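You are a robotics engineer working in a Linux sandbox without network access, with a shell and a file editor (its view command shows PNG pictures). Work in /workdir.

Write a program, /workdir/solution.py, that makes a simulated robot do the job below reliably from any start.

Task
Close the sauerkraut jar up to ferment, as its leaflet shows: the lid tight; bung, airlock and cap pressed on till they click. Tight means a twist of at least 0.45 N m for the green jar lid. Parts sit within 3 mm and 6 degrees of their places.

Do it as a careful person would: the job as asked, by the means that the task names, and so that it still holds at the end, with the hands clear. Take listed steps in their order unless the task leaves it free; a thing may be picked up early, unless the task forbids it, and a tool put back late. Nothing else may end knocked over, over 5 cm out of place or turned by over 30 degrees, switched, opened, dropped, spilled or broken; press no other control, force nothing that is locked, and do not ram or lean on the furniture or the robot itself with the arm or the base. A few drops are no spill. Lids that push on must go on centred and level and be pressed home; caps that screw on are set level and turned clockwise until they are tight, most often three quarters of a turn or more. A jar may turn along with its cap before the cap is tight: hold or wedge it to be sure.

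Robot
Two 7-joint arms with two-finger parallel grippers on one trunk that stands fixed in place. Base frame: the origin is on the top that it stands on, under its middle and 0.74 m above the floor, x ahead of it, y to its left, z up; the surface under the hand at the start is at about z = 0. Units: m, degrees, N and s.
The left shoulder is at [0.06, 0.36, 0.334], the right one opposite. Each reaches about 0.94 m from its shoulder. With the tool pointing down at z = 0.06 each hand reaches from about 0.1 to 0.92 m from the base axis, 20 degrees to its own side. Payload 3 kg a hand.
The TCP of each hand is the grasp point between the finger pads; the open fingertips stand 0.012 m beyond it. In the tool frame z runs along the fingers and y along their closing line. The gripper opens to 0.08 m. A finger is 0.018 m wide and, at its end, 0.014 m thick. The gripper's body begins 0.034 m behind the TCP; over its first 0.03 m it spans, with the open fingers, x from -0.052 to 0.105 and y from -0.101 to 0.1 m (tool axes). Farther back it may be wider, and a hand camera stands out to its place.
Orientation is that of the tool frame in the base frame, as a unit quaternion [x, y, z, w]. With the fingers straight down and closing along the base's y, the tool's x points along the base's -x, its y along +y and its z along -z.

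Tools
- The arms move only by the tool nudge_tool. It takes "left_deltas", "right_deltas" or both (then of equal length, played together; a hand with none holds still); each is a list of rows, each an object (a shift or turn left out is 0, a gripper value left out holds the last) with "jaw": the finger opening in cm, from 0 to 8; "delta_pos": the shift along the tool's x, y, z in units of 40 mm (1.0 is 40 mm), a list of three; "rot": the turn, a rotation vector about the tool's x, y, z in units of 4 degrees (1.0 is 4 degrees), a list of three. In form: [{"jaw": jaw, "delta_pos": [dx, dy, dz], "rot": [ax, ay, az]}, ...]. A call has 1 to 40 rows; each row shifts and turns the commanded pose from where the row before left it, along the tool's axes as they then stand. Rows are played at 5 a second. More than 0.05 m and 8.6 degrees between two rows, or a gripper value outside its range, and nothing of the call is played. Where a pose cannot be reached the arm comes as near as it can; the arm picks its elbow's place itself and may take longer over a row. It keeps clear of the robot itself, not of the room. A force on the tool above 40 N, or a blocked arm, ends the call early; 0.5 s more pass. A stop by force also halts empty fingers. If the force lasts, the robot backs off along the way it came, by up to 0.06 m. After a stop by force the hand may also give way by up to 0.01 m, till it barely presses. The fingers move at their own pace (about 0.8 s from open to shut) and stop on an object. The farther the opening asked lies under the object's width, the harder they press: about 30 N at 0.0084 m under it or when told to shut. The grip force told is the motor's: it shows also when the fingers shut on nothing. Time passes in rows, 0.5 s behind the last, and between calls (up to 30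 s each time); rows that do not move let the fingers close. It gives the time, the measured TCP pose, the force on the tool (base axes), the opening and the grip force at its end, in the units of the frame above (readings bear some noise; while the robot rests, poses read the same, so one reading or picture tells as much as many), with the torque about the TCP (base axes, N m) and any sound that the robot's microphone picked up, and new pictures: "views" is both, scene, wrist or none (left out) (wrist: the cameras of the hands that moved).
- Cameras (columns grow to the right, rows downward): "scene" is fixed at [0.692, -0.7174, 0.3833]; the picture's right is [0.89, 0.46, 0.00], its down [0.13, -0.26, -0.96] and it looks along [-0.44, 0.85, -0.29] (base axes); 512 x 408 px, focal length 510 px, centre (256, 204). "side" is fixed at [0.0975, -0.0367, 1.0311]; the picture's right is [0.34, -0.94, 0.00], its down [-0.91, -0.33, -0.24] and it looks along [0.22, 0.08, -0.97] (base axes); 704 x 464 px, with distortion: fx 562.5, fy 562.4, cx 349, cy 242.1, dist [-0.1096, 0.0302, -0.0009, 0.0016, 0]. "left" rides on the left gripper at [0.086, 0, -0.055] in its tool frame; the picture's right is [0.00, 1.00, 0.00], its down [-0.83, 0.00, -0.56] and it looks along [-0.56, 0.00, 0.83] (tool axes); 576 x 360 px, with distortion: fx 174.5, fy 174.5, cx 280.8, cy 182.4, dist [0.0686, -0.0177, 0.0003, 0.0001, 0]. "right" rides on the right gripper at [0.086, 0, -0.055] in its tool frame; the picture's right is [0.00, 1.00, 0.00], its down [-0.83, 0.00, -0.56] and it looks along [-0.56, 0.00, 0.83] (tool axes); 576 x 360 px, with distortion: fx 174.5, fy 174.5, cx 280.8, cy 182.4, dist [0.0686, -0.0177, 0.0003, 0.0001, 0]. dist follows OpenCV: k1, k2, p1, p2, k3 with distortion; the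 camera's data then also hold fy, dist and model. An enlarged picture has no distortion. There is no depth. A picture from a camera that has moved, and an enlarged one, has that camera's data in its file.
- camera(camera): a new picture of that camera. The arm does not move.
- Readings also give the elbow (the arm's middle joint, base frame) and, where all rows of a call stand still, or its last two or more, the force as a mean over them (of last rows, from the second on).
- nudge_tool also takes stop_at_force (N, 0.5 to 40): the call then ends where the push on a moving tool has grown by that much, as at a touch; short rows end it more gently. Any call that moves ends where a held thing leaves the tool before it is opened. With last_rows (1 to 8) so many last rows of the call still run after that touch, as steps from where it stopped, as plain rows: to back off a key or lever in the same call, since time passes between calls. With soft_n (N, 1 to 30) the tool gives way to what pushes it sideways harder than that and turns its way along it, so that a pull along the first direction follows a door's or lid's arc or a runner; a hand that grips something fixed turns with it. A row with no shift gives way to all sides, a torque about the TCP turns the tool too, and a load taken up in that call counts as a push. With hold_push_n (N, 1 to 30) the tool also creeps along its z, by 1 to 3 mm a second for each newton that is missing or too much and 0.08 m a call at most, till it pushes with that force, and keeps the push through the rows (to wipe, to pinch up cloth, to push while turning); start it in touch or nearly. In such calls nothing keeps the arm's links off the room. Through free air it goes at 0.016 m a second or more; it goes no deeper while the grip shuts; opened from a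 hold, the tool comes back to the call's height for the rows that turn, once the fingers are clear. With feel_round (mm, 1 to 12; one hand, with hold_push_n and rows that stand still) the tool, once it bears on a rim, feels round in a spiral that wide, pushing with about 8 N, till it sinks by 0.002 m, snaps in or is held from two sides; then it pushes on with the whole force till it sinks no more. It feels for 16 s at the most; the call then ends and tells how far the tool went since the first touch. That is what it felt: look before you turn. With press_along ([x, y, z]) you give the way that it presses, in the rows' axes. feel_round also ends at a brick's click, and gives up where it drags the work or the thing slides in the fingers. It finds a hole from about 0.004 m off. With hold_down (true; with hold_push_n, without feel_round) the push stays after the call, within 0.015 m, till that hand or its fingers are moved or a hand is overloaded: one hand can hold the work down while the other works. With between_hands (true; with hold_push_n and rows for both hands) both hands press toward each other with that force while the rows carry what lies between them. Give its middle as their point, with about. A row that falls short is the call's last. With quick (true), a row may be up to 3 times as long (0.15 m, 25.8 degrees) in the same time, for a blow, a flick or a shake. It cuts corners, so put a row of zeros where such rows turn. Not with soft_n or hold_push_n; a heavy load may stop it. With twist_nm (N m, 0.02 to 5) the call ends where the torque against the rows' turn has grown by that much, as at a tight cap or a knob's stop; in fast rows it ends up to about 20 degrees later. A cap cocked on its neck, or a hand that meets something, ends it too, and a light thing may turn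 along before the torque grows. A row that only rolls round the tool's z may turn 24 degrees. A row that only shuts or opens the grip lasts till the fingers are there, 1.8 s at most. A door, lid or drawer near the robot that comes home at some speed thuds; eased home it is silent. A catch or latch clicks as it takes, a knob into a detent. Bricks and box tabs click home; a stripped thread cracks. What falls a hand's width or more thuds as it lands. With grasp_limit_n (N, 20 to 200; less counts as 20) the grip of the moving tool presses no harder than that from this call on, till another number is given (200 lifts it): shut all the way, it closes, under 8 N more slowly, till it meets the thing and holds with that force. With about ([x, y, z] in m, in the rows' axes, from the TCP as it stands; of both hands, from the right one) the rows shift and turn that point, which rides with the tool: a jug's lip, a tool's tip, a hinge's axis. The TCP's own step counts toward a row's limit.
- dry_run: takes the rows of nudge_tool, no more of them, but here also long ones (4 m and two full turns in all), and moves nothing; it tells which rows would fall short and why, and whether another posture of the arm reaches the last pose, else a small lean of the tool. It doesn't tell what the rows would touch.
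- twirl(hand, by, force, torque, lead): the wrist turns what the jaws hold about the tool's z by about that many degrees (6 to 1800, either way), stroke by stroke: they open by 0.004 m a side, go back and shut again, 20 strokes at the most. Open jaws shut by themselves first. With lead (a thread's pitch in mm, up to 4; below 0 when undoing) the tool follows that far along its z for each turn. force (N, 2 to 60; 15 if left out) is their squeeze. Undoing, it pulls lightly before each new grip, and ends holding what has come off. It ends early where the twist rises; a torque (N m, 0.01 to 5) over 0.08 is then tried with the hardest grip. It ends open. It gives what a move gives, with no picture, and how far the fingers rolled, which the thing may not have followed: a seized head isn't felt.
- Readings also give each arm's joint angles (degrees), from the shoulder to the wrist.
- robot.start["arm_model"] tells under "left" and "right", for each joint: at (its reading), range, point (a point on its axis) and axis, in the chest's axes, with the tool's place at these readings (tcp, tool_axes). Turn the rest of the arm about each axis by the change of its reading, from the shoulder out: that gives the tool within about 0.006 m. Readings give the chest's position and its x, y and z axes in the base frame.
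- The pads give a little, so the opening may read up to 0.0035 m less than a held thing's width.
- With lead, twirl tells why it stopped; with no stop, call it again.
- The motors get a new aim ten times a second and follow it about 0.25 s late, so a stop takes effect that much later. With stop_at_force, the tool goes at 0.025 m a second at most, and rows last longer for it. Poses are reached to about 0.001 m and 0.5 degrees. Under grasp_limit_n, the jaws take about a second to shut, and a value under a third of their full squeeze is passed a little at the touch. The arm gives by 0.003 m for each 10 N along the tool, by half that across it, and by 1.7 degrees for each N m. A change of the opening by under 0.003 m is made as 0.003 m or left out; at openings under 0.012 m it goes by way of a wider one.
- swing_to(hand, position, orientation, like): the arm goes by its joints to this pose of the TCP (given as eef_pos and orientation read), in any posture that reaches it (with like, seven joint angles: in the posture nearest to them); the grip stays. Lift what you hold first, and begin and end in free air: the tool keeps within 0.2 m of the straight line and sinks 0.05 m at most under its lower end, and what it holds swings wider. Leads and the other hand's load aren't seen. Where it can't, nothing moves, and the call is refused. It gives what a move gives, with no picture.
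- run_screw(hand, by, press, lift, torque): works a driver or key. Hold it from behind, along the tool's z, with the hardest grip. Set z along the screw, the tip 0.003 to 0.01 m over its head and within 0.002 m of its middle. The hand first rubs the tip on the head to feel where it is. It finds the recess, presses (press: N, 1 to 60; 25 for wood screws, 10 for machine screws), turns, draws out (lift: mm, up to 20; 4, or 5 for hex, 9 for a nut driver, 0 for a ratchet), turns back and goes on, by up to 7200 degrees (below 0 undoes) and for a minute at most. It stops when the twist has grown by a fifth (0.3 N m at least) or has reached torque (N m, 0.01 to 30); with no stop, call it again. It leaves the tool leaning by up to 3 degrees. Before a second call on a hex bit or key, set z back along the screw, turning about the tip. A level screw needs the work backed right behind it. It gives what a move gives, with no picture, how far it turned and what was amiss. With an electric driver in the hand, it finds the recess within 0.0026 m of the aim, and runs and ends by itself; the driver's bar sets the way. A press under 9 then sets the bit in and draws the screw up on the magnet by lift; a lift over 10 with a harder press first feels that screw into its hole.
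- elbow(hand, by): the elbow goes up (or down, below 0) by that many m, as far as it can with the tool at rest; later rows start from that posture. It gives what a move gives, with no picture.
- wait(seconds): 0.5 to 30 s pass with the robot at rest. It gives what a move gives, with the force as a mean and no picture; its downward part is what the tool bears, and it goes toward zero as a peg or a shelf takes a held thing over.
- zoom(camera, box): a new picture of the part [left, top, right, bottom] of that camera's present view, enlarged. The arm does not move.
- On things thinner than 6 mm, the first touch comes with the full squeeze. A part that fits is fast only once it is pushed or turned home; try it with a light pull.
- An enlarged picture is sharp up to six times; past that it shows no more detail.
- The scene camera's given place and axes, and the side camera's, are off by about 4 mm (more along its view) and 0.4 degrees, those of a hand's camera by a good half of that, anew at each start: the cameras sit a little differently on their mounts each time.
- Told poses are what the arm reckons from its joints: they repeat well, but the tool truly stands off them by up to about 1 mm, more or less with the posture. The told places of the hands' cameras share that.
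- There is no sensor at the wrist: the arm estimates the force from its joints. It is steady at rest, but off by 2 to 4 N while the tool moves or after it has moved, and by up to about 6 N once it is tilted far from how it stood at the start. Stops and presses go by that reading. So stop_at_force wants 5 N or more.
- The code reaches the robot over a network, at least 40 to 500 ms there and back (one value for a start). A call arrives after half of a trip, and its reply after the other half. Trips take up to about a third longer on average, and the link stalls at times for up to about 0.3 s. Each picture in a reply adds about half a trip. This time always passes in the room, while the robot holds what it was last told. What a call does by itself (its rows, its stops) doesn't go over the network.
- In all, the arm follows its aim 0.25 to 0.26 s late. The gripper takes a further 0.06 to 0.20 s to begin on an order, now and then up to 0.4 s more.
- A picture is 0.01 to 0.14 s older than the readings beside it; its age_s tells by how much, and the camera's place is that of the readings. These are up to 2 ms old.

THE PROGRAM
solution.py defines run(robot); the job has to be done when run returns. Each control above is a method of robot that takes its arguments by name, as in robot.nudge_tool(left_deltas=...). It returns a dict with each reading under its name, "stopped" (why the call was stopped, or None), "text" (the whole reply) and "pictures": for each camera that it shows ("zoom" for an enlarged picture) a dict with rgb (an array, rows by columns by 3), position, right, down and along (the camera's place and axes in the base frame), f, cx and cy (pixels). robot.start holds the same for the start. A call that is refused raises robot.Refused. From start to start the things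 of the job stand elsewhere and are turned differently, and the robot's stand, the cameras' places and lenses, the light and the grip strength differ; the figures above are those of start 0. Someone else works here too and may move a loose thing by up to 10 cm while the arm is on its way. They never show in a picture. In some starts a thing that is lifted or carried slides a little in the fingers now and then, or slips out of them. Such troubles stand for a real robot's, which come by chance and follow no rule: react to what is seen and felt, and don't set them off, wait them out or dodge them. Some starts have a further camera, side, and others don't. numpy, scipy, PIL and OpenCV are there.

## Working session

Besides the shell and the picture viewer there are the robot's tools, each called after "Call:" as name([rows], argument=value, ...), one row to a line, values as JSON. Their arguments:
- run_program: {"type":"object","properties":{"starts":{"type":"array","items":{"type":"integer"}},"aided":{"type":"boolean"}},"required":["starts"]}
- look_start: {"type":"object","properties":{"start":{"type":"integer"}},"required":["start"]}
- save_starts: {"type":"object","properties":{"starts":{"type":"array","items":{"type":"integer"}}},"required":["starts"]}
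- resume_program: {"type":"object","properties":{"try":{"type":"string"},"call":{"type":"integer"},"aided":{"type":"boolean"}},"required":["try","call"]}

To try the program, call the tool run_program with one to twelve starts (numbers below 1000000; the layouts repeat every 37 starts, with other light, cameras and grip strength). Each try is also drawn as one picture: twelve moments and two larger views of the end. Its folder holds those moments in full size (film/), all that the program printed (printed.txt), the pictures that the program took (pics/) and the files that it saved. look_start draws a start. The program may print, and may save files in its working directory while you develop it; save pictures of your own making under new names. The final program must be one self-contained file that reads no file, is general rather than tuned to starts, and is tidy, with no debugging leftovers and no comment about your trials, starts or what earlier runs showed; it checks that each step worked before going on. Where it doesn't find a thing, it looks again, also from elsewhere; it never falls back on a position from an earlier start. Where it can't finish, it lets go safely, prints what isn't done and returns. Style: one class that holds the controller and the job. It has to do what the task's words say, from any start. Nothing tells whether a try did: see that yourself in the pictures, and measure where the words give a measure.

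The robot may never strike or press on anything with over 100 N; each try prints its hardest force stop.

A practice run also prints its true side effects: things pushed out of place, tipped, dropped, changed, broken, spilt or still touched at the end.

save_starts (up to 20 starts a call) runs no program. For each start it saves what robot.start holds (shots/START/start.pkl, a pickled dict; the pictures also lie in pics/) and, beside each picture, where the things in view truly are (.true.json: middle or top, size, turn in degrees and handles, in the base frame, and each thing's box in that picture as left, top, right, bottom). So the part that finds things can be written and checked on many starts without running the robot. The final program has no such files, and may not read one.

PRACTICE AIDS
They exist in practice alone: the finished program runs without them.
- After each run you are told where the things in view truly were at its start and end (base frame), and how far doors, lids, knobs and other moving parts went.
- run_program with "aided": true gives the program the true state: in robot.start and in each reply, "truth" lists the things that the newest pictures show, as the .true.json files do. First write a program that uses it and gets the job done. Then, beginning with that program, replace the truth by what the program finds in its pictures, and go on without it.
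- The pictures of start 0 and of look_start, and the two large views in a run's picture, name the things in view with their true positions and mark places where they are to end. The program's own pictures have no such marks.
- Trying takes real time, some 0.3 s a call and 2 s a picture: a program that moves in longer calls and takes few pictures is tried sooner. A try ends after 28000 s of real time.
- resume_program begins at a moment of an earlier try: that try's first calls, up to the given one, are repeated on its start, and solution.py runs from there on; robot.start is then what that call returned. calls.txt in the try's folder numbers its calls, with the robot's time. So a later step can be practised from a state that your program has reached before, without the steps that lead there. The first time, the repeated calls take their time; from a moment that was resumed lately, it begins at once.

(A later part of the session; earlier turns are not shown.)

```bash
cd /workdir && ls && cat mk.sh && wc -l src/*.py && cat src/g_job.py
```

```text
ba.pkl
ba.py
dev
fake.py
lg
m.png
m2.png
mk.sh
mkres.py
mksnap.py
mont.py
ov.py
pics
pl.sh
plan.py
rec.py
runs
shots
show.py
sm
solution.py
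solution_clean1.py
src
src_old1
src_old2
src_old3
src_old4
src_old5
src_old6
src_old7
start0
sw.pkl
t1.py
t10.py
t11.py
t12.py
t13.py
t14.py
t15.py
t16.py
t17.py
t18.py
t19.py
t2.py
t20.py
t21.py
t22.py
t23.py
t24.py
t25.py
t26.py
t27.py
t28.py
t29.py
t3.py
t30.py
t31.py
t32.py
t33.py
t34.py
t35.py
t36.py
t4.py
t5.py
t6.py
t7.py
t8.py
t9.py
tr.py
vis.py
#!/bin/bash
# mk.sh [extra dev files]: builds solution.py
cd /workdir; cat src/[a-z]_*.py "$@" > solution.py; python -c "import ast;ast.parse(open('solution.py').read())"
   73 src/a_head.py
  128 src/b_arm.py
  174 src/c_shapes.py
  171 src/d_see.py
  299 src/e_move.py
  239 src/f_find.py
  542 src/g_job.py
 1626 total

    # ----- Taking a part -----

    def seat(self, name, above=0):
        step = STEPS[name]
        return self.poses[step.host] @ shift(Z * (step.seat + above))

    def off_seat(self, name):
        """How far a part is beside its seat and above it, and how much it leans."""
        pose = np.linalg.inv(self.seat(name)) @ self.placed()[name]
        return np.hypot(*pose[:2, 3]), pose[2, 3], angle_between(pose[:3, 2], Z)

    def stack_top(self):
        return max(self.poses[name][2, 3] + SHAPES[name].height for name in self.stack)

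    def clear_height(self, name):
        """How far over its seat a part just clears the jar and all that is on it."""
        return self.stack_top() + 0.004 - self.seat(name)[2, 3]

    def ways_to_hold(self, name, pose, grips, opening):
        """The tool poses of grips all round a part's axis, and what their lack of room costs."""
        heading = np.degrees(np.arctan2(pose[1, 2], pose[0, 2]))
        frame = shift(pose[:3, 3]) @ turn(Z, heading) @ turn(Y, angle_between(pose[:3, 2], Z))
        tools = frame @ SPINS @ grips[:, None]
        spheres = hand_spheres(opening)
        room = (tools[..., 2, :3] @ spheres[:, :3].T + tools[..., 2, 3:] - spheres[:, 3]).min(-1)
        free = (room > 0) & (tools[..., 2, 2] < 0.1)
        room[~free] = -1
        room[free] = self.hand_room(tools[free], opening, (name,))
        return tools, np.where(room > 0.0003, 0.002 / (np.abs(room) + 0.001), np.inf)

    def grip_options(self, name, pose, goal):
        """For each hold, tilt and hand, the grip that has most room at a pose and at a goal."""
        reach = {hand: 16 * np.sum((pose[:3, 3] - SHOULDER[hand]) ** 2) for hand in HANDS}
        for width, grips, tilts, costs in grips_on(name):
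            puts, put_costs = self.ways_to_hold(name, goal, grips, width + 0.005)
            put_costs = np.maximum(put_costs, self.ways_to_hold(name, goal, grips, width)[1])
            for play, extra in ((0.012, 0), (0.005, 0.7)):
                opening = min(width + play, 0.08)
                takes, take_costs = self.ways_to_hold(name, pose, grips, opening)
                totals = costs + extra + take_costs.min(1) + put_costs.min(1) / 3
                for tilt in np.unique(tilts[np.isfinite(totals)]):
                    best = np.where(tilts == tilt, totals, np.inf).argmin()
                    for hand in HANDS:
                        yield SimpleNamespace(
                            hand=hand, width=width, opening=opening,
                            rank=totals[best] + reach[hand], cost=costs[best] + extra + reach[hand],
                            takes=takes[best], take_costs=take_costs[best],
                            puts=puts[best], put_costs=put_costs[best] / 3)

    def choose_grip(self, name, pose, goal, rise):
        """The best grip with which a hand can take a part and bring it down to a goal, or None."""
        choices = []
        for grip in sorted(self.grip_options(name, pose, goal), key=lambda option: option.rank):
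            if len(choices) == 8 or any(choice.cost < grip.rank + 2 for choice in choices):
                break
            ways_in = np.stack([shift(0.07 * way_out(grip.takes)) @ grip.takes, grip.takes], 1)
            ways_down = shift([Z * rise, Z * 0]) @ grip.puts[:, None]
            try:
                taking, spin, grip.joints = self.best_posture(
                    grip.hand, ways_in, grip.take_costs, PARKED)
                putting, _, _ = self.best_posture(grip.hand, ways_down, grip.put_costs, PARKED)
            except self.Trouble:
                continue
            grip.cost += taking + putting
            grip.pose = np.linalg.inv(pose) @ grip.takes[spin]
            choices.append(grip)
        return min(choices, key=lambda choice: choice.cost, default=None)

    def seating_grip(self, name, pose):
        loose = STEPS[name].loose
        return self.choose_grip(name, pose, self.seat(name, loose),
                                self.clear_height(name) + 0.025 - loose)

    def take(self, name, grip, tries):
        """Looks at a part once more, grips it and lifts it, for so many tries at its seat."""
        hand = grip.hand
        self.park(OTHER[hand])
        if self.hand_room(arm_frames(hand, grip.joints)[0, 7], 0.08) < 0.012:
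            self.set_jaws(hand, grip.opening)
        self.swing(hand, grip.joints)
        pose = self.look_at(hand, name, [self.poses[name]], (3, 3, 2, 3, 3, 3))
        if pose is None:
            raise self.Trouble(f'the {name} is not where it was')
        self.note(name, pose)
        tool = pose @ grip.pose
        if self.hand_room(tool, grip.opening, (name,)) < -0.002:
            raise self.Trouble(f'there is no room for the fingers at the {name}')
        self.set_jaws(hand, grip.opening)
        self.glide(hand, shift(0.035 * way_out(tool)) @ tool, 0.004, stop_at_force=7)
        if self.glide(hand, tool, 0.004, stop_at_force=7):
            self.glide(hand, tool, 0.002, stop_at_force=7)
        if np.linalg.norm(self.tool(hand)[:3, 3] - tool[:3, 3]) > 0.003:
            raise self.Trouble(f'the fingers met something on their way to the {name}')
        self.set_jaws(hand, 0, STEPS[name].grip)
        if not self.holds(hand, grip.width):
            self.set_jaws(hand, grip.opening)
            raise self.Trouble(f'the fingers did not close on the {name}')
        self.hand = hand
        self.load = SimpleNamespace(hand=hand, name=name, pose=np.linalg.inv(grip.pose),
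                                    width=grip.width, tries_left=tries)
        del self.poses[name]
        self.lift(hand, 0.07)

    def free_rests(self, name):
        """Poses at which a part can be let go just over open table, to stand or to lie.

        One that stands on its head need only be turned till it falls onto its side."""
        shape, now = SHAPES[name], self.placed()[name]
        x, y = grid(np.arange(0.3, 0.53, 0.02), np.arange(-0.42, 0.47, 0.02))
        spots = np.c_[x, y, 0 * x + BOARD / 2]
        room = np.min([distance(SHAPES[other], local(pose, spots))
                       for other, pose in self.poses.items() if other != name], 0)
        merits = np.minimum(room, 0.11) - np.linalg.norm(spots - now[:3, 3], axis=1) / 8
        merits[room < shape.reach + 0.01] = -np.inf
        ways = list(SPINS[::3] @ turn(Y, 105 if now[2, 2] < -0.9 else 90))
        ways += [np.eye(4)] * int(shape.rests[0][0] < 1)
        for _ in range(3):
            spot = spots[merits.argmax()]
            if np.isfinite(merits.max()):
                for pose in shift(spot) @ ways @ shift(-shape.middle):
                    yield shift(Z * (DROP - underside(name, pose))) @ pose
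            merits[np.linalg.norm(spots - spot, axis=1) < 0.09] = -np.inf

    def lay_anew(self, name):
        """Lays a part elsewhere, so that it can be gripped the way that its seat needs."""
        plans = []
        for rest in self.free_rests(name):
            first = self.choose_grip(name, self.poses[name], rest, 0.05)
            second = first and self.seating_grip(name, shift(Z * -DROP) @ rest)
            if second:
                plans.append((first.cost + second.cost, first, rest))
        if not plans:
            return self.drag(name)
        plans.sort(key=lambda plan: plan[0])
        self.take(name, plans[0][1], 0)
        self.put_down([rest for _, _, rest in plans])

    def drag(self, name):
        """Draws a part out to where a grip gets at it, with the shut fingertips on its top."""
        shape, pose = SHAPES[name], self.poses[name]
        if self.choose_grip(name, pose, pose, 0.05):
            raise self.Trouble(f'the {name} cannot be brought to its seat')
        moves = shift(np.vstack(ring([0.02, 0.04], 0, 8)))
        grips = [self.choose_grip(name, move @ pose, move @ pose, 0.05) for move in moves]
        if not any(grips):
            raise self.Trouble(f'the {name} cannot be gripped as it lies')
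        best = np.argmin([grip.cost if grip else np.inf for grip in grips])
        hand, way = grips[best].hand, unit(moves[best, :3, 3])
        top = middle_of(name, pose) - 0.011 * way
        top[2] = carry(pose, ring(*shape.profile.T))[..., 2].max() + 0.012
        tools = shift(top) @ np.vstack(SPINS @ POINTING_DOWN @ turn(Y, [0, 15, -15])[:, None])
        room = self.hand_room(tools, 0, (name,))
        costs = np.where(room > 0.002, 0.01 / np.abs(room) + 90 * (1 + tools[:, 2, 2]), np.inf)
        self.park(OTHER[hand])
        self.set_jaws(hand, 0.004)
        _, index, joints = self.best_posture(hand, shift([Z * 0.05, Z * 0]) @ tools[:, None], costs)
        self.swing(hand, joints)
        self.glide(hand, shift(Z * 0.006) @ tools[index], 0.004, stop_at_force=7)
        self.glide(hand, shift(Z * -0.006) @ tools[index], 0.001, stop_at_force=5)
        self.glide(hand, shift(0.036 * way - 0.0015 * Z) @ self.tool(hand), 0.002, stop_at_force=15)
        self.poses[name] = shift(0.025 * way) @ pose
        self.glide(hand, shift(Z * 0.006) @ self.tool(hand), 0.001)
        self.lift(hand, 0.05)
        self.set_jaws(hand, 0.08)

    def pick(self, name):
        for _ in range(4):
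            self.inspect(name)
            grip = self.seating_grip(name, self.poses[name])
            if grip:
                if grip.pose[2, 0] > BLIND:
                    self.hover(grip.hand)
                    self.check_host(grip.hand, STEPS[name].host)
                return self.take(name, grip, 3)
            self.lay_anew(name)
        raise self.Trouble(f'the {name} does not stay as it is laid')

    # ----- Putting it on -----

    def holding(self, goal):
        """The tool pose, turned as little as can be, that puts the load's axis on a goal's."""
        tool = self.tool(self.load.hand)
        held = tool @ self.load.pose
        return shift(goal[:3, 3]) @ swivel(held[:3, 2], goal[:3, 2]) @ shift(-held[:3, 3]) @ tool

    def carry_over(self, goal, rise):
        """Brings the load to that far above a goal, in a posture from which it can go down."""
        hand, name = self.load.hand, self.load.name
        grip, opening = np.linalg.inv(self.load.pose), self.load.width + 0.005
        tools, costs = self.ways_to_hold(name, shift(Z * 0.004) @ goal, grip[None], opening)
        tracks = shift([Z * (rise - 0.004), Z * -0.004]) @ tools[0, :, None]
        self.swing(hand, self.best_posture(hand, tracks, costs[0])[2])

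    def check_load(self):
        """Measures how the part sits between the fingers; it may have slid or swung in them."""
        hand, name = self.load.hand, self.load.name
        tool = self.tool(hand)
        squash = (self.opening(hand) + 0.0013) / self.load.width if name == 'bung' else 1
        frame = tool @ np.diag([1, squash, 1, 1])
        drop, swing = grid(np.arange(0, 0.018, 0.0035), (0, -12, 12))
        slides = shift(np.outer(drop, -tool[2, :3] * [1, 0, 1])) @ turn(Y, swing)
        pose = self.look_at(hand, name, frame @ slides @ self.load.pose, (3, 1, 3, 2, 8, 2), 0.5)
        if pose is None:
            raise self.Trouble(f'the {name} does not sit right in the fingers')
        self.load.pose = (np.linalg.inv(tool) @ pose @ np.linalg.inv(frame @ self.load.pose)
                          @ tool @ self.load.pose)

    def check_host(self, hand, host):
        """Measures the thing that a part goes on; looks for the jar if it has been moved."""
        lean = 2 if host == 'body' else 0.3
        pose = self.look_at(hand, host, [self.poses[host]], (5, 5, 1.5, lean, lean, lean))
        if pose is None:
            self.shunned[hand].append(self.joints(hand))
            self.find_again([other for other in self.stack if SHAPES[other].radius > 0.03][-1])
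            raise self.Trouble('the jar is not where it was')
        self.note(host, pose)

    def set_on(self, name):
        """Lines the load up over its seat, lowers it and lets it go.

        A push fit is lowered till it rests on its seat. Any other part is let go a hair above,
        since a bump would make what lies in the jar slide."""
        hand, step, clear = self.load.hand, STEPS[name], self.clear_height(name)
        lowest = -0.004 if step.press_jaws else step.loose + 0.0018
        self.carry_over(self.seat(name, step.loose), clear + 0.025 - step.loose)
        for offset in [0 * X, 0 * X, *ring(0.0013, 0, 4)[:, 0]]:
            self.check_load()
            if np.linalg.inv(self.load.pose)[2, 0] < BLIND + 0.1:
                self.check_host(hand, step.host)
            for _ in range(2):
                if self.glide(hand, self.holding(shift(offset) @ self.seat(name, clear)), 0.004,
                              stop_at_force=7) and self.off_seat(name)[1] > clear + 0.002:
                    raise self.Trouble(f'the {name} met something over the jar')
            touched = self.glide(hand, self.holding(shift(offset) @ self.seat(name, lowest)),
                                 0.0018, stop_at_force=6)
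            if step.press_jaws and not touched:
                raise self.Trouble(f'the {name} finds no seat')
            if not touched or self.off_seat(name)[1] < step.loose + 0.0028:
                self.stack.append(name)
                return self.let_go()
            self.glide(hand, self.holding(self.seat(name, clear + 0.025)), 0.006)
        raise self.Trouble(f'the {name} does not go down to its seat')

    def put_down(self, rests=None):
        """Lays the load on the table, at the first of the rests that the arm can bring it to."""
        hand, name = self.load.hand, self.load.name
        held = self.placed()[name]
        for rest in rests or sorted(self.free_rests(name),
                                    key=lambda rest: angle_between(rest[:3, 2], held[:3, 2])):
            try:
                self.carry_over(rest, 0.05)
            except self.Trouble:
                if not self.load or self.reading['stopped']:
                    raise
                continue
            tool = self.holding(rest)
            depth = min(DROP + 0.002, self.hand_room(tool, self.load.width + 0.007) - 0.001)
            self.glide(hand, shift(Z * -depth) @ tool, 0.002, stop_at_force=6)
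            self.let_go()
            self.poses[name][2, 3] -= underside(name, self.poses[name])
            return
        raise self.Trouble(f'there is no place to lay the {name} down')

    def let_go(self):
        hand, name = self.load.hand, self.load.name
        self.poses[name], width = self.placed()[name], self.load.width
        self.load = None
        self.set_jaws(hand, width + 0.007)
        self.lift(hand, 0.06)
        self.set_jaws(hand, 0.08)

    # ----- Pressing it home -----

    def upright(self, hand, point):
        """The tool pose at a point, pointing down and rolled as it is now."""
        tool = self.tool(hand)
        return shift(point) @ swivel(tool[:3, 2], -Z) @ shift(-tool[:3, 3]) @ tool

    def posture_over(self, hand, point):
        """A posture, with the hand pointing down, from which it can come down to a point."""
        tracks = shift([point + Z * 0.055, point]) @ (SPINS @ POINTING_DOWN)[:, None]
        return self.best_posture(hand, tracks, np.zeros(len(tracks)))[2]

    def hover(self, hand):
        """Brings a hand, pointing down, over the jar and all that is on it."""
        top, tool = np.array([*self.poses['jar'][:2, 3], self.stack_top()]), self.tool(hand)
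        if tool[2, 2] < -0.99 and np.linalg.norm(tool[:3, 3] - top - Z * 0.055) < 0.05:
            self.glide(hand, self.upright(hand, top + Z * 0.055))
        else:
            self.park(OTHER[hand])
            self.swing(hand, self.posture_over(hand, top))

    def seen_on_seat(self, hand, name):
        """Measures a part on the jar and its host, if need be from several sides."""
        self.hover(hand)
        roll = 60 * np.sign(self.roll_left(hand).sum())
        base = 'lid' if 'bung' in self.stack else 'jar'
        for _ in range(3):
            self.check_host(hand, STEPS[name].host if name == 'bell' else base)
            guesses = [self.seat(name, above) for above in (0, STEPS[name].loose)]
            slack = (4, 4, 0.5, 4, 4, 4) if name == 'bell' else (3, 3, 3, 4, 4, 4)
            pose = self.look_at(hand, name, guesses + [self.poses[name]], slack)
            if pose is not None:
                self.poses[name] = pose
                return True
            self.roll(hand, roll)
        return False

    def sits_well(self, hand, name):
        """Whether a part that has been set on is where it has to be, or can be pressed there."""
        if not self.seen_on_seat(hand, name):
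            return False
        beside, above, lean = self.off_seat(name)
        if name == 'bell':
            return above < 0.005
        if STEPS[name].press_jaws:
            return beside < 0.004 and lean < 15 and above < STEPS[name].loose + 0.004
        if name == 'lid':
            return beside < 0.0025 and lean < 6 and above < 0.01
        return beside < 0.005 and lean < 5 and above < 0.003

    def press(self, hand, name):
        """Presses a part home with both fingertips on its top."""
        top = top_of(name, self.poses[name]) + 0.012 * Z
        self.set_jaws(hand, STEPS[name].press_jaws)
        self.glide(hand, self.upright(hand, top + 0.004 * Z), 0.008, stop_at_force=8)
        self.glide(hand, self.upright(hand, top - 0.003 * Z), 0.001)
        self.bear_on(hand, 27 if name == 'seal' else 35)
        foot = self.tool(hand)[2, 3] - 0.012 - SHAPES[name].height
        self.glide(hand, shift(Z * 0.012) @ self.tool(hand), 0.003)
        self.lift(hand, 0.04)
        self.set_jaws(hand, 0.08)
        if not self.clicked and (name != 'seal' or foot > self.seat(name)[2, 3] + 0.002):
            raise self.Trouble(f'the {name} does not go home')

    def shove(self, hand, name, middle, off):
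        """Shoves a part in the jar to the middle by closing the fingers loosely round it."""
        width, (x, y, _) = STEPS[name].holds[0, 1], off @ self.tool(hand)[:3, :3]
        roll, (back, ahead) = np.degrees(np.arctan2(y, x)) % 180 - 90, self.roll_left(hand)
        self.roll(hand, roll + 180 * (roll < back) - 180 * (roll > ahead))
        self.set_jaws(hand, width + 0.011)
        for height in (0.025, 0.003, 0.003):
            self.glide(hand, self.upright(hand, middle + height * Z), 0.004, stop_at_force=7)
        self.set_jaws(hand, width + 0.0004)
        self.set_jaws(hand, width + 0.008)

    def draw_bell(self, hand, middle, off):
        """Draws the bell toward the middle of the tube that it hangs on, with one fingertip."""
        off = off * min(1, 0.004 / np.linalg.norm(off))
        fingertip = self.tool(hand)[:3, :3] @ [0, self.opening(hand) / 2 + 0.007, 0.012]
        touch = middle + off / 2 - fingertip
        self.glide(hand, self.upright(hand, touch + 0.03 * Z))
        self.glide(hand, self.upright(hand, touch + 0.014 * Z), 0.004, stop_at_force=7)
        self.glide(hand, self.upright(hand, touch - 0.002 * Z), 0.0012, stop_at_force=5)
        if self.tool(hand)[2, 3] < touch[2] + 0.003:
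            self.glide(hand, shift(Z * -0.001) @ self.tool(hand))
            self.glide(hand, shift(-off) @ self.tool(hand), 0.001)
        self.glide(hand, shift(Z * 0.015) @ self.tool(hand), 0.002)

    def centre(self, hand, name):
        """Brings a part that lies loose on its seat to the middle."""
        for limit in np.linspace(0.0018 if name == 'bell' else 0.0012, 0.0026, 5):
            middle = top_of(name, self.seat(name))
            off = (top_of(name, self.poses[name]) - middle) * [1, 1, 0]
            if np.linalg.norm(off) < limit:
                return
            if name == 'bell':
                self.draw_bell(hand, middle, off)
            else:
                self.shove(hand, name, middle, off)
            self.lift(hand, 0.04)
            self.set_jaws(hand, 0.08)
            if not self.seen_on_seat(hand, name):
                break
        raise self.Trouble(f'the {name} does not stay in the middle')

    # ----- The lid -----

    def roll(self, hand, degrees, lead=0):
        """Rolls the tool about its z, going down by lead a turn; tells how far it rolled."""
        halfway, count = self.tool(hand) @ turn(Z, degrees / 2), int(abs(degrees) / 12) + 1
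        step = degrees / count
        row = {'rot': [0, 0, step / 4], 'delta_pos': [0, 0, lead * step / 360 / 0.04]}
        self.play(hand, [row] * count)
        return degrees / 2 + turn_of(np.linalg.inv(halfway) @ self.tool(hand))[2]

    def roll_left(self, hand):
        """How far the wrist can still turn counter-clockwise and clockwise."""
        return np.sort((ROLL_RANGE - self.joints(hand)[6]) * JOINT_SIGN[hand][6])

    def over_lid(self, hand):
        """Brings the open fingers over the lid's knob, with the wrist turned back for a stroke.

        The arm takes up a fresh posture each time, since the elbow wanders as the wrist rolls."""
        knob, stroke = self.poses['lid'][:3, 3] + KNOB * Z, self.thread_left + 90
        joints = self.posture_over(hand, knob + 0.005 * Z)
        joints[6] = np.clip(EASY_POSTURE[6] - JOINT_SIGN[hand][6] * stroke / 2, *ROLL_RANGE)
        self.swing(hand, joints)
        self.set_jaws(hand, STEPS['lid'].holds[0, 1] + 0.009)
        self.glide(hand, self.upright(hand, knob + 0.025 * Z))

    def idle_twist(self, hand):
        """The twist that the arm reads in this posture as it rolls with nothing in its hand."""
        twists = []
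        for _ in range(8):
            self.roll(hand, 0.8)
            twists.append(self.twist(hand))
        return np.mean(twists[2:])

    def grip_lid(self, hand, push):
        """Takes the lid by its knob and pushes it down.

        The fingertips stand on the lid, so that the push cannot make them slip. The push keeps
        the jar from rocking, and from turning along on the table."""
        knob = self.poses['lid'][:3, 3] + KNOB * Z
        self.glide(hand, self.upright(hand, knob + 0.003 * Z), 0.004, stop_at_force=7)
        self.glide(hand, self.upright(hand, knob), 0.001, stop_at_force=9)
        self.set_jaws(hand, 0)
        if not self.holds(hand, STEPS['lid'].holds[0, 1]):
            raise self.Trouble('the fingers did not close on the lid')
        self.bear_on(hand, push)

    def leave_lid(self, hand):
        """Lets the lid go and looks how high it stands."""
        self.glide(hand, shift(Z * self.force(hand)[2] * 0.00025) @ self.tool(hand), 0.003)
        self.poses['lid'] = self.seat('lid', PITCH * self.thread_left / 360)
        self.note('lid', shift([*self.tool(hand)[:2, 3], self.poses['lid'][2, 3]]))
        self.set_jaws(hand, 0.08)
        self.lift(hand, 0.05)
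        if not self.seen_on_seat(hand, 'lid'):
            raise self.Trouble('the lid is not on the jar')
        return self.off_seat('lid')[1]

    def run_down(self, hand):
        """Turns the lid down its thread, as far as the wrist goes."""
        self.grip_lid(hand, 11)
        self.thread_left -= self.roll(hand, min(self.thread_left, self.roll_left(hand)[1]), PITCH)

    def twist_tight(self, hand, push):
        """Turns the lid on in small steps; tells whether the twist is surely enough.

        The push is doubled once the twist rises. Single readings of the twist are rough, so
        the fewer there are, the more their mean has to pass what is needed."""
        idle, twists = self.idle_twist(hand), []
        self.grip_lid(hand, push)
        for _ in range(40):
            load = (2 * push, 0.8) if twists else (push, 2)
            if len(twists) == 14 or self.roll_left(hand)[1] < -4 or self.lean_on(hand, *load):
                break
            twists.append(self.twist(hand) - idle)
            if np.mean(twists[-3:]) < TIGHT / 2:
                twists = []
            if any(np.mean(twists[-count:]) > TIGHT + 0.3 / np.sqrt(count)
                   for count in range(3, len(twists) + 1)):
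                return True
        return False

    def screw_on(self, hand):
        for push in np.linspace(12, 14.5, 8):
            self.over_lid(hand)
            tight = False
            if self.thread_left > 10:
                self.run_down(hand)
            else:
                tight = self.twist_tight(hand, push)
            height = self.leave_lid(hand)
            if tight and height < 0.002:
                return
            self.thread_left = np.clip(self.thread_left, *np.maximum(
                (height + np.array([-0.002, 0.003])) / PITCH * 360, 0))
        raise self.Trouble('the lid does not get tight')

    # ----- The job -----

    def add(self, name):
        """Does what is still to do for a part, whether it is loose, in the hand or on its seat."""
        if name not in self.stack:
            if self.load and not self.load.tries_left:
                self.put_down()
            if not self.load:
                self.pick(name)
            self.load.tries_left -= 1
            self.clicked, self.thread_left = False, THREAD
            self.set_on(name)
        if not self.sits_well(self.hand, name) and not self.clicked and self.thread_left >= THREAD:
            self.stack.remove(name)
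            raise self.Trouble(f'the {name} does not sit right')
        if name == 'lid':
            self.screw_on(self.hand)
        elif STEPS[name].press_jaws:
            self.press(self.hand, name)
        else:
            self.centre(self.hand, name)
        self.poses[name] = shift(self.seat(name)[:3, 3])

    def back_off(self):
        """After a mishap: lets go of all but the load, and lifts the hands clear."""
        for hand in HANDS:
            empty = not self.load or self.load.hand != hand
            self.shunned[hand].append(self.joints(hand))
            if empty and self.reading[f'{hand}_grip_force'] > 3:
                self.set_jaws(hand, self.opening(hand) + 0.008)
            if self.travel_room(hand, self.joints(hand)[None])[0] < 0.015:
                self.lift(hand, 0.07)
            if empty and self.opening(hand) < 0.075:
                self.set_jaws(hand, 0.08)

    def persist(self, tries, action, *arguments):
        """Tries an action several times; gives None once it has worked, else what went wrong."""
        self.shunned, mishap = {hand: [] for hand in HANDS}, None
        for _ in range(tries):
            try:
                if mishap:
                    self.back_off()
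                return action(*arguments)
            except (self.Trouble, self.robot.Refused, ValueError, cv2.error) as trouble:
                mishap = trouble
        return mishap

    def withdraw(self):
        """Lays down what is still held and takes both hands away."""
        if self.load:
            self.put_down()
        for hand in HANDS:
            self.park(hand)

    def run(self):
        to_do = list(STEPS)
        mishap = self.persist(2, self.survey)
        while to_do and not mishap:
            mishap = self.persist(12, self.add, to_do[0])
            to_do = to_do[not mishap:]
        if mishap:
            print(f'Not done: {", ".join(to_do)}; {mishap}.')
            self.persist(2, self.back_off)
        if self.persist(4, self.withdraw):
            print('The hands could not be taken away.')


def run(robot):
    Fermenter(robot).run()
```

```bash
cd /workdir && cat lg sm; ./lg 088_start26 200 | sed -n 1,200p | tail -80; diff src_old7/g_job.py src/g_job.py
```

```text
#!/bin/bash
# lg [run prefix] : prints a log compactly
d=$(ls -d /workdir/runs/${1:-}* | tail -1); [ -d /workdir/runs/$1 ] && d=/workdir/runs/$1; echo $d; grep -v ' search ' $d/log.txt | sed 's/nudge_tool//; s/.press_along[^]]*]//; s/ hand): the force on the tool changed.*mu[ch ]* / F /; s/(left\|(right//; s/ \[\] / /' | cut -c1-${2:-250}
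#!/bin/bash
# sm RUN : short summary of each start of a run
for d in /workdir/runs/$1_*; do echo "## $(basename $d)"; grep -E "TROUBLE|refused|MOVED|PEEK|TWIST|FINAL|LAY|centred|passed its limit|left the|Error|run down False" $d/log.txt | sed 's/nudge_tool//' | cut -c1-${2:-210}; done
[119 178] held 0.0075 31.5
[123 182] v40 check_load seal OK sup 0.88 fill 0.08 at [406.1 -15.9 151.5] tilt 0.5 err [-0.9 -0.9 -0.5] 1 0.4s
[123 182]   in hand moved [-0.2 -0.   0.9] [-0.3 -0.3 -0. ]
[124 182] v41 check_host jar OK sup 0.74 fill -0.69 at [405.2 -17.6  58.9] tilt 0.1 err [-0.8 -0.6 -0.1] 0 0.1s
[127 190]     left {'stop_at_force': 6} stopped in row 8  F F [ 0.6 -1.8  1.4] T [0.17, 0.21, -0.01] at [446.3 -12.2 130.9]
[127 190] * let go [0.5 3.2 0.1]
[133 196] v42 check_host jar OK sup 0.73 fill -0.77 at [405.9 -17.5  58.9] tilt 0.1 err [-0.1 -0.5 -0.1] 0 0.1s
[134 196] v43 seen_on_seat seal OK sup 0.97 fill 0.42 at [405.5 -17.7 120.5] tilt 0.7 err [-0.5 -0.7 -0.5] 1 0.2s
[134 196] * off seat seal True [0.5 3.6 0.8]
[144 211] * press [ 1.   0.4 26.1] 0.7
[147 216] now guard [ 0  0 97] t0 weight [-1  1 98] t0 seal [  0  -1 117] t0
[147 216] === add lid
[150 218] v44 inspect lid OK sup 0.92 fill 0.70 at [433.7 193.9  27.9] tilt 0.1 err [-0.3 -0.1 -0.1] 0 1.0s
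[150 218] take lid left tcp [-0.   0.  35.4] tilt 0 open 0.0592 [ 13.5   3.   10.1 154.7  -1.6  22.5 -14. ]
[153 223] v45 take lid OK sup 0.92 fill 0.71 at [433.5 193.4  27.8] tilt 0.2 err [-0.5 -0.6 -0.2] 0 0.1s
[157 232]   shut 0.0473 31.0
[158 234] held 0.0473 30.7
[162 238] v46 check_load lid OK sup 0.93 fill 0.15 at [404.8 -17.2 170.5] tilt 0.1 err [-0.2 -0.2  0.5] 0 0.4s
[162 238]   in hand moved [ 0.2 -0.1 -0.3] [ 0. -0.  0.]
[163 238] v47 check_host jar OK sup 0.77 fill -0.78 at [405.7 -17.8  59.8] tilt 0.2 err [-0.3 -0.8  0.8] 0 0.1s
[166 244] * let go [0.2 9.5 0.3]
[172 250] v48 check_host jar OK sup 0.73 fill -0.85 at [405.9 -17.3  59.8] tilt 0.3 err [-0.1 -0.3  0.8] 0 0.1s
[173 250] v49 seen_on_seat lid OK sup 0.88 fill 0.65 at [405.8 -17.  131.4] tilt 0.1 err [-0.2 -0.   0.4] 0 0.2s
[173 250] * off seat lid True [0.2 7.2 0.4]
[178 259] * grip lid 540 jar -177 rel 301
[181 264]   shut 0.0474 31.1
[185 274] * run down 233 [-1.   1.7 15.7]
[187 275] !! MOVED guard [0.406, -0.017, 0.097] 0 -> [0.402, -0.018, 0.097] 0
[187 275] !! MOVED weight [0.405, -0.016, 0.098] 0 -> [0.401, -0.018, 0.098] 0
[187 275] !! GUARD [-4. -1.]
[191 280] v50 check_host jar OK sup 0.90 fill -0.84 at [405.9 -17.8  59.9] tilt 0.3 err [-0.1 -0.8  0.9] 0 0.1s
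[192 280] v51 seen_on_seat lid OK sup 0.91 fill 0.84 at [406.1 -17.6 126.9] tilt 0.3 err [ 0.1 -0.6 -0.1] 0 0.2s
[192 280] * off seat lid True [0.1 2.5 0.4]
[200 295] * grip lid 233 jar -177 rel 247
[203 300]   shut 0.0475 30.7
[207 308] * run down 0 [ 0.7  1.6 10.4]
[213 315] v52 check_host jar OK sup 0.93 fill -0.84 at [406.  -17.5  59.7] tilt 0.1 err [-0.  -0.5  0.7] 0 0.1s
[214 315] v53 seen_on_seat lid OK sup 0.88 fill 0.71 at [406.1 -17.4 124. ] tilt 0.3 err [ 0.1 -0.4 -0. ] 0 0.2s
[214 315] * off seat lid True [ 0.1 -0.2  0.3]
[226 331] * TWIST idle -0.20 ['-16', '-28', '-30', '-24', '-12', '-13', '-20', '-19'] [ 29.8   9.7  17.4 134.8  -5.2  36.2  -4.2]
[227 331] * grip lid 0 jar -177 rel 120
[230 336]   shut 0.0475 30.8
[242 349] * TWIST True 7 -1/11/0 34/11/0 14/16/1 29/21/4 36/20/0 54/22/0 69/24/0 z 139.7 jar -177 rel 127
[248 356] v54 check_host jar OK sup 0.83 fill -0.81 at [405. -18.  60.] tilt 0.2 err [-0. -1.  1.] 0 0.1s
[249 356] v55 seen_on_seat lid OK sup 0.89 fill 0.64 at [404.9 -17.8 123.7] tilt 0.1 err [-0.1 -0.8  0.7] 0 0.2s
[249 356] * off seat lid True [ 0.1 -0.8  0.2]
[249 356] now guard [-4 -2 97] t0 weight [-4 -1 98] t0 lid [  0   0 123] t0
[260 368] * TWIST idle -0.10 ['-10', '-10', '-12', '-21', '-9', '-1', '-8', '-8'] [ 28.3   9.6  19.1 135.   -5.7  35.9  -3.7]
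[261 368] * grip lid 0 jar -178 rel 127
[264 374]   shut 0.0468 31.0
[271 380] !! GUARD [-6. -3.]
[274 384] !! GUARD [-6. -1.]
[291 398] @ cal left idle -0.10 slip 0.46 net 0.55 F 24 n 16 126.875
[297 405] v56 check_host jar OK sup 0.85 fill -0.85 at [404.6 -18.   60.1] tilt 0.3 err [-0.4 -0.   1.1] 0 0.1s
[298 405] v57 seen_on_seat lid OK sup 0.90 fill 0.61 at [404.5 -17.8 123.7] tilt 0.1 err [-0.5  0.2  0.7] 0 0.2s
[298 405] * off seat lid True [ 0.2 -0.9  0.3]
[309 417] * TWIST idle -0.18 ['-23', '-31', '-35', '-27', '-14', '-13', '-13', '-6'] [ 30.    9.6  17.4 135.2  -4.6  35.6  -4.4]
[310 417] * grip lid 0 jar 168 rel 127
[313 423]   shut 0.0473 31.4
[332 444] @ cal left idle -0.18 slip 0.53 net 0.71 F 24 n 16 
[338 451] v58 check_host jar OK sup 0.85 fill -0.86 at [404.8 -19.1  59.7] tilt 0.2 err [-0.2 -0.1  0.7] 0 0.1s
[339 451] v59 seen_on_seat lid OK sup 0.89 fill 0.62 at [404.6 -19.  123.8] tilt 0.2 err [-0.4  0.   0.8] 0 0.2s
[339 451] * off seat lid True [ 0.2 -0.4  0.4]
[356 479] * TWIST idle 0.07 ['5', '4', '4', '8', '8', '7', '9', '7'] [  1.1   7.5  42.9 140.3  -9.4  34.4 -78.1]
[357 479] * grip lid 0 jar 156 rel 128
[360 484]   shut 0.0466 31.1
[366 490] !! GUARD [-6.  1.]
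[380 508] @ cal right idle 0.07 slip 0.72 net 0.65 F 24 n 16 
[386 514] v60 check_host jar OK sup 0.93 fill -0.86 at [403.8 -20.7  59.5] tilt 0.0 err [-1.2 -0.7  0.5] 0 0.1s
[387 514] v61 seen_on_seat lid OK sup 0.91 fill 0.82 at [404.1 -20.7 123.2] tilt 0.2 err [-0.9 -0.7  0.2] 0 0.1s
[387 514] * off seat lid True [ 0.2 -0.8  0.2]
[398 527] * TWIST idle 0.07 ['7', '7', '6', '8', '5', '7', '8', '7'] [  4.3   7.1  39.7 140.4  -8.   34.4 -79.5]
[399 527] * grip lid 0 jar 141 rel 127
[402 532]   shut 0.0474 31.2
[421 553] !! GUARD [-5.  3.]
[422 555] @ cal right idle 0.07 slip 0.77 net 0.70 F 24 n 16 
[428 562] v62 check_host jar OK sup 0.91 fill -0.87 at [404.9 -22.7  60.3] tilt 0.0 err [-0.1 -0.7  1.3] 0 0.1s
[429 562] v63 seen_on_seat lid OK sup 0.91 fill 0.81 at [404.9 -22.4 123.2] tilt 0.2 err [-0.1 -0.4  0.2] 0 0.2s
[429 562] * off seat lid True [ 0.2 -1.6  0.2]
[433 568] FINAL guard [-5  3 97] t0 weight [-5  4 98] t0 seal [  0   0 117] t0 lid [  0   0 123] t0 bung [ -59 -147   22] t0 body [  28 -245   27] t90 bell [  11 -116   27] t0 cap [ -66 -239   16] t0
392,393c392,393
<     def grip_lid(self, hand, stroke):
<         """Takes the lid by its knob, with the wrist turned back for a stroke of so many degrees.
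---
>     def over_lid(self, hand):
>         """Brings the open fingers over the lid's knob, with the wrist turned back for a stroke.
395,397c395,396
<         The fingertips stand on the lid, so that no push can make them slip. The arm takes up a
<         fresh posture for each stroke, since the elbow wanders as the wrist rolls."""
<         knob, width = self.poses['lid'][:3, 3] + KNOB * Z, STEPS['lid'].holds[0, 1]
---
>         The arm takes up a fresh posture each time, since the elbow wanders as the wrist rolls."""
>         knob, stroke = self.poses['lid'][:3, 3] + KNOB * Z, self.thread_left + 90
401c400
<         self.set_jaws(hand, width + 0.009)
---
>         self.set_jaws(hand, STEPS['lid'].holds[0, 1] + 0.009)
402a402,416
> 
>     def idle_twist(self, hand):
>         """The twist that the arm reads in this posture as it rolls with nothing in its hand."""
>         twists = []
>         for _ in range(8):
>             self.roll(hand, 0.8)
>             twists.append(self.twist(hand))
>         return np.mean(twists[2:])
> 
>     def grip_lid(self, hand, push):
>         """Takes the lid by its knob and pushes it down.
> 
>         The fingertips stand on the lid, so that the push cannot make them slip. The push keeps
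>         the jar from rocking, and from turning along on the table."""
>         knob = self.poses['lid'][:3, 3] + KNOB * Z
406c420
<         if not self.holds(hand, width):
---
>         if not self.holds(hand, STEPS['lid'].holds[0, 1]):
407a422
>         self.bear_on(hand, push)
420,428c435,438
<     def run_down(self, hand, push):
<         """Turns the held lid down its thread, as far as the wrist goes; tells if it is at the end.
< 
<         The push keeps the jar from rocking, and from turning along on the table."""
<         self.bear_on(hand, push)
<         stroke = min(self.thread_left, self.roll_left(hand)[1])
<         if stroke > 2:
<             self.thread_left -= self.roll(hand, stroke, PITCH)
<         return self.thread_left < 4 and not self.reading['stopped']
---
>     def run_down(self, hand):
>         """Turns the lid down its thread, as far as the wrist goes."""
>         self.grip_lid(hand, 11)
>         self.thread_left -= self.roll(hand, min(self.thread_left, self.roll_left(hand)[1]), PITCH)
431c441
<         """Turns the held lid on in small steps; tells whether the twist is surely enough.
---
>         """Turns the lid on in small steps; tells whether the twist is surely enough.
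435c445,446
<         twists = []
---
>         idle, twists = self.idle_twist(hand), []
>         self.grip_lid(hand, push)
440c451
<             twists.append(self.twist(hand))
---
>             twists.append(self.twist(hand) - idle)
444c455
<                    for count in range(2, len(twists) + 1)):
---
>                    for count in range(3, len(twists) + 1)):
449,451c460,466
<         for push in (12, 13, 13, 14, 15, 15):
<             self.grip_lid(hand, self.thread_left + 90)
<             tight = self.run_down(hand, push - 1) and self.twist_tight(hand, push)
---
>         for push in np.linspace(12, 14.5, 8):
>             self.over_lid(hand)
>             tight = False
>             if self.thread_left > 10:
>                 self.run_down(hand)
>             else:
>                 tight = self.twist_tight(hand, push)
```

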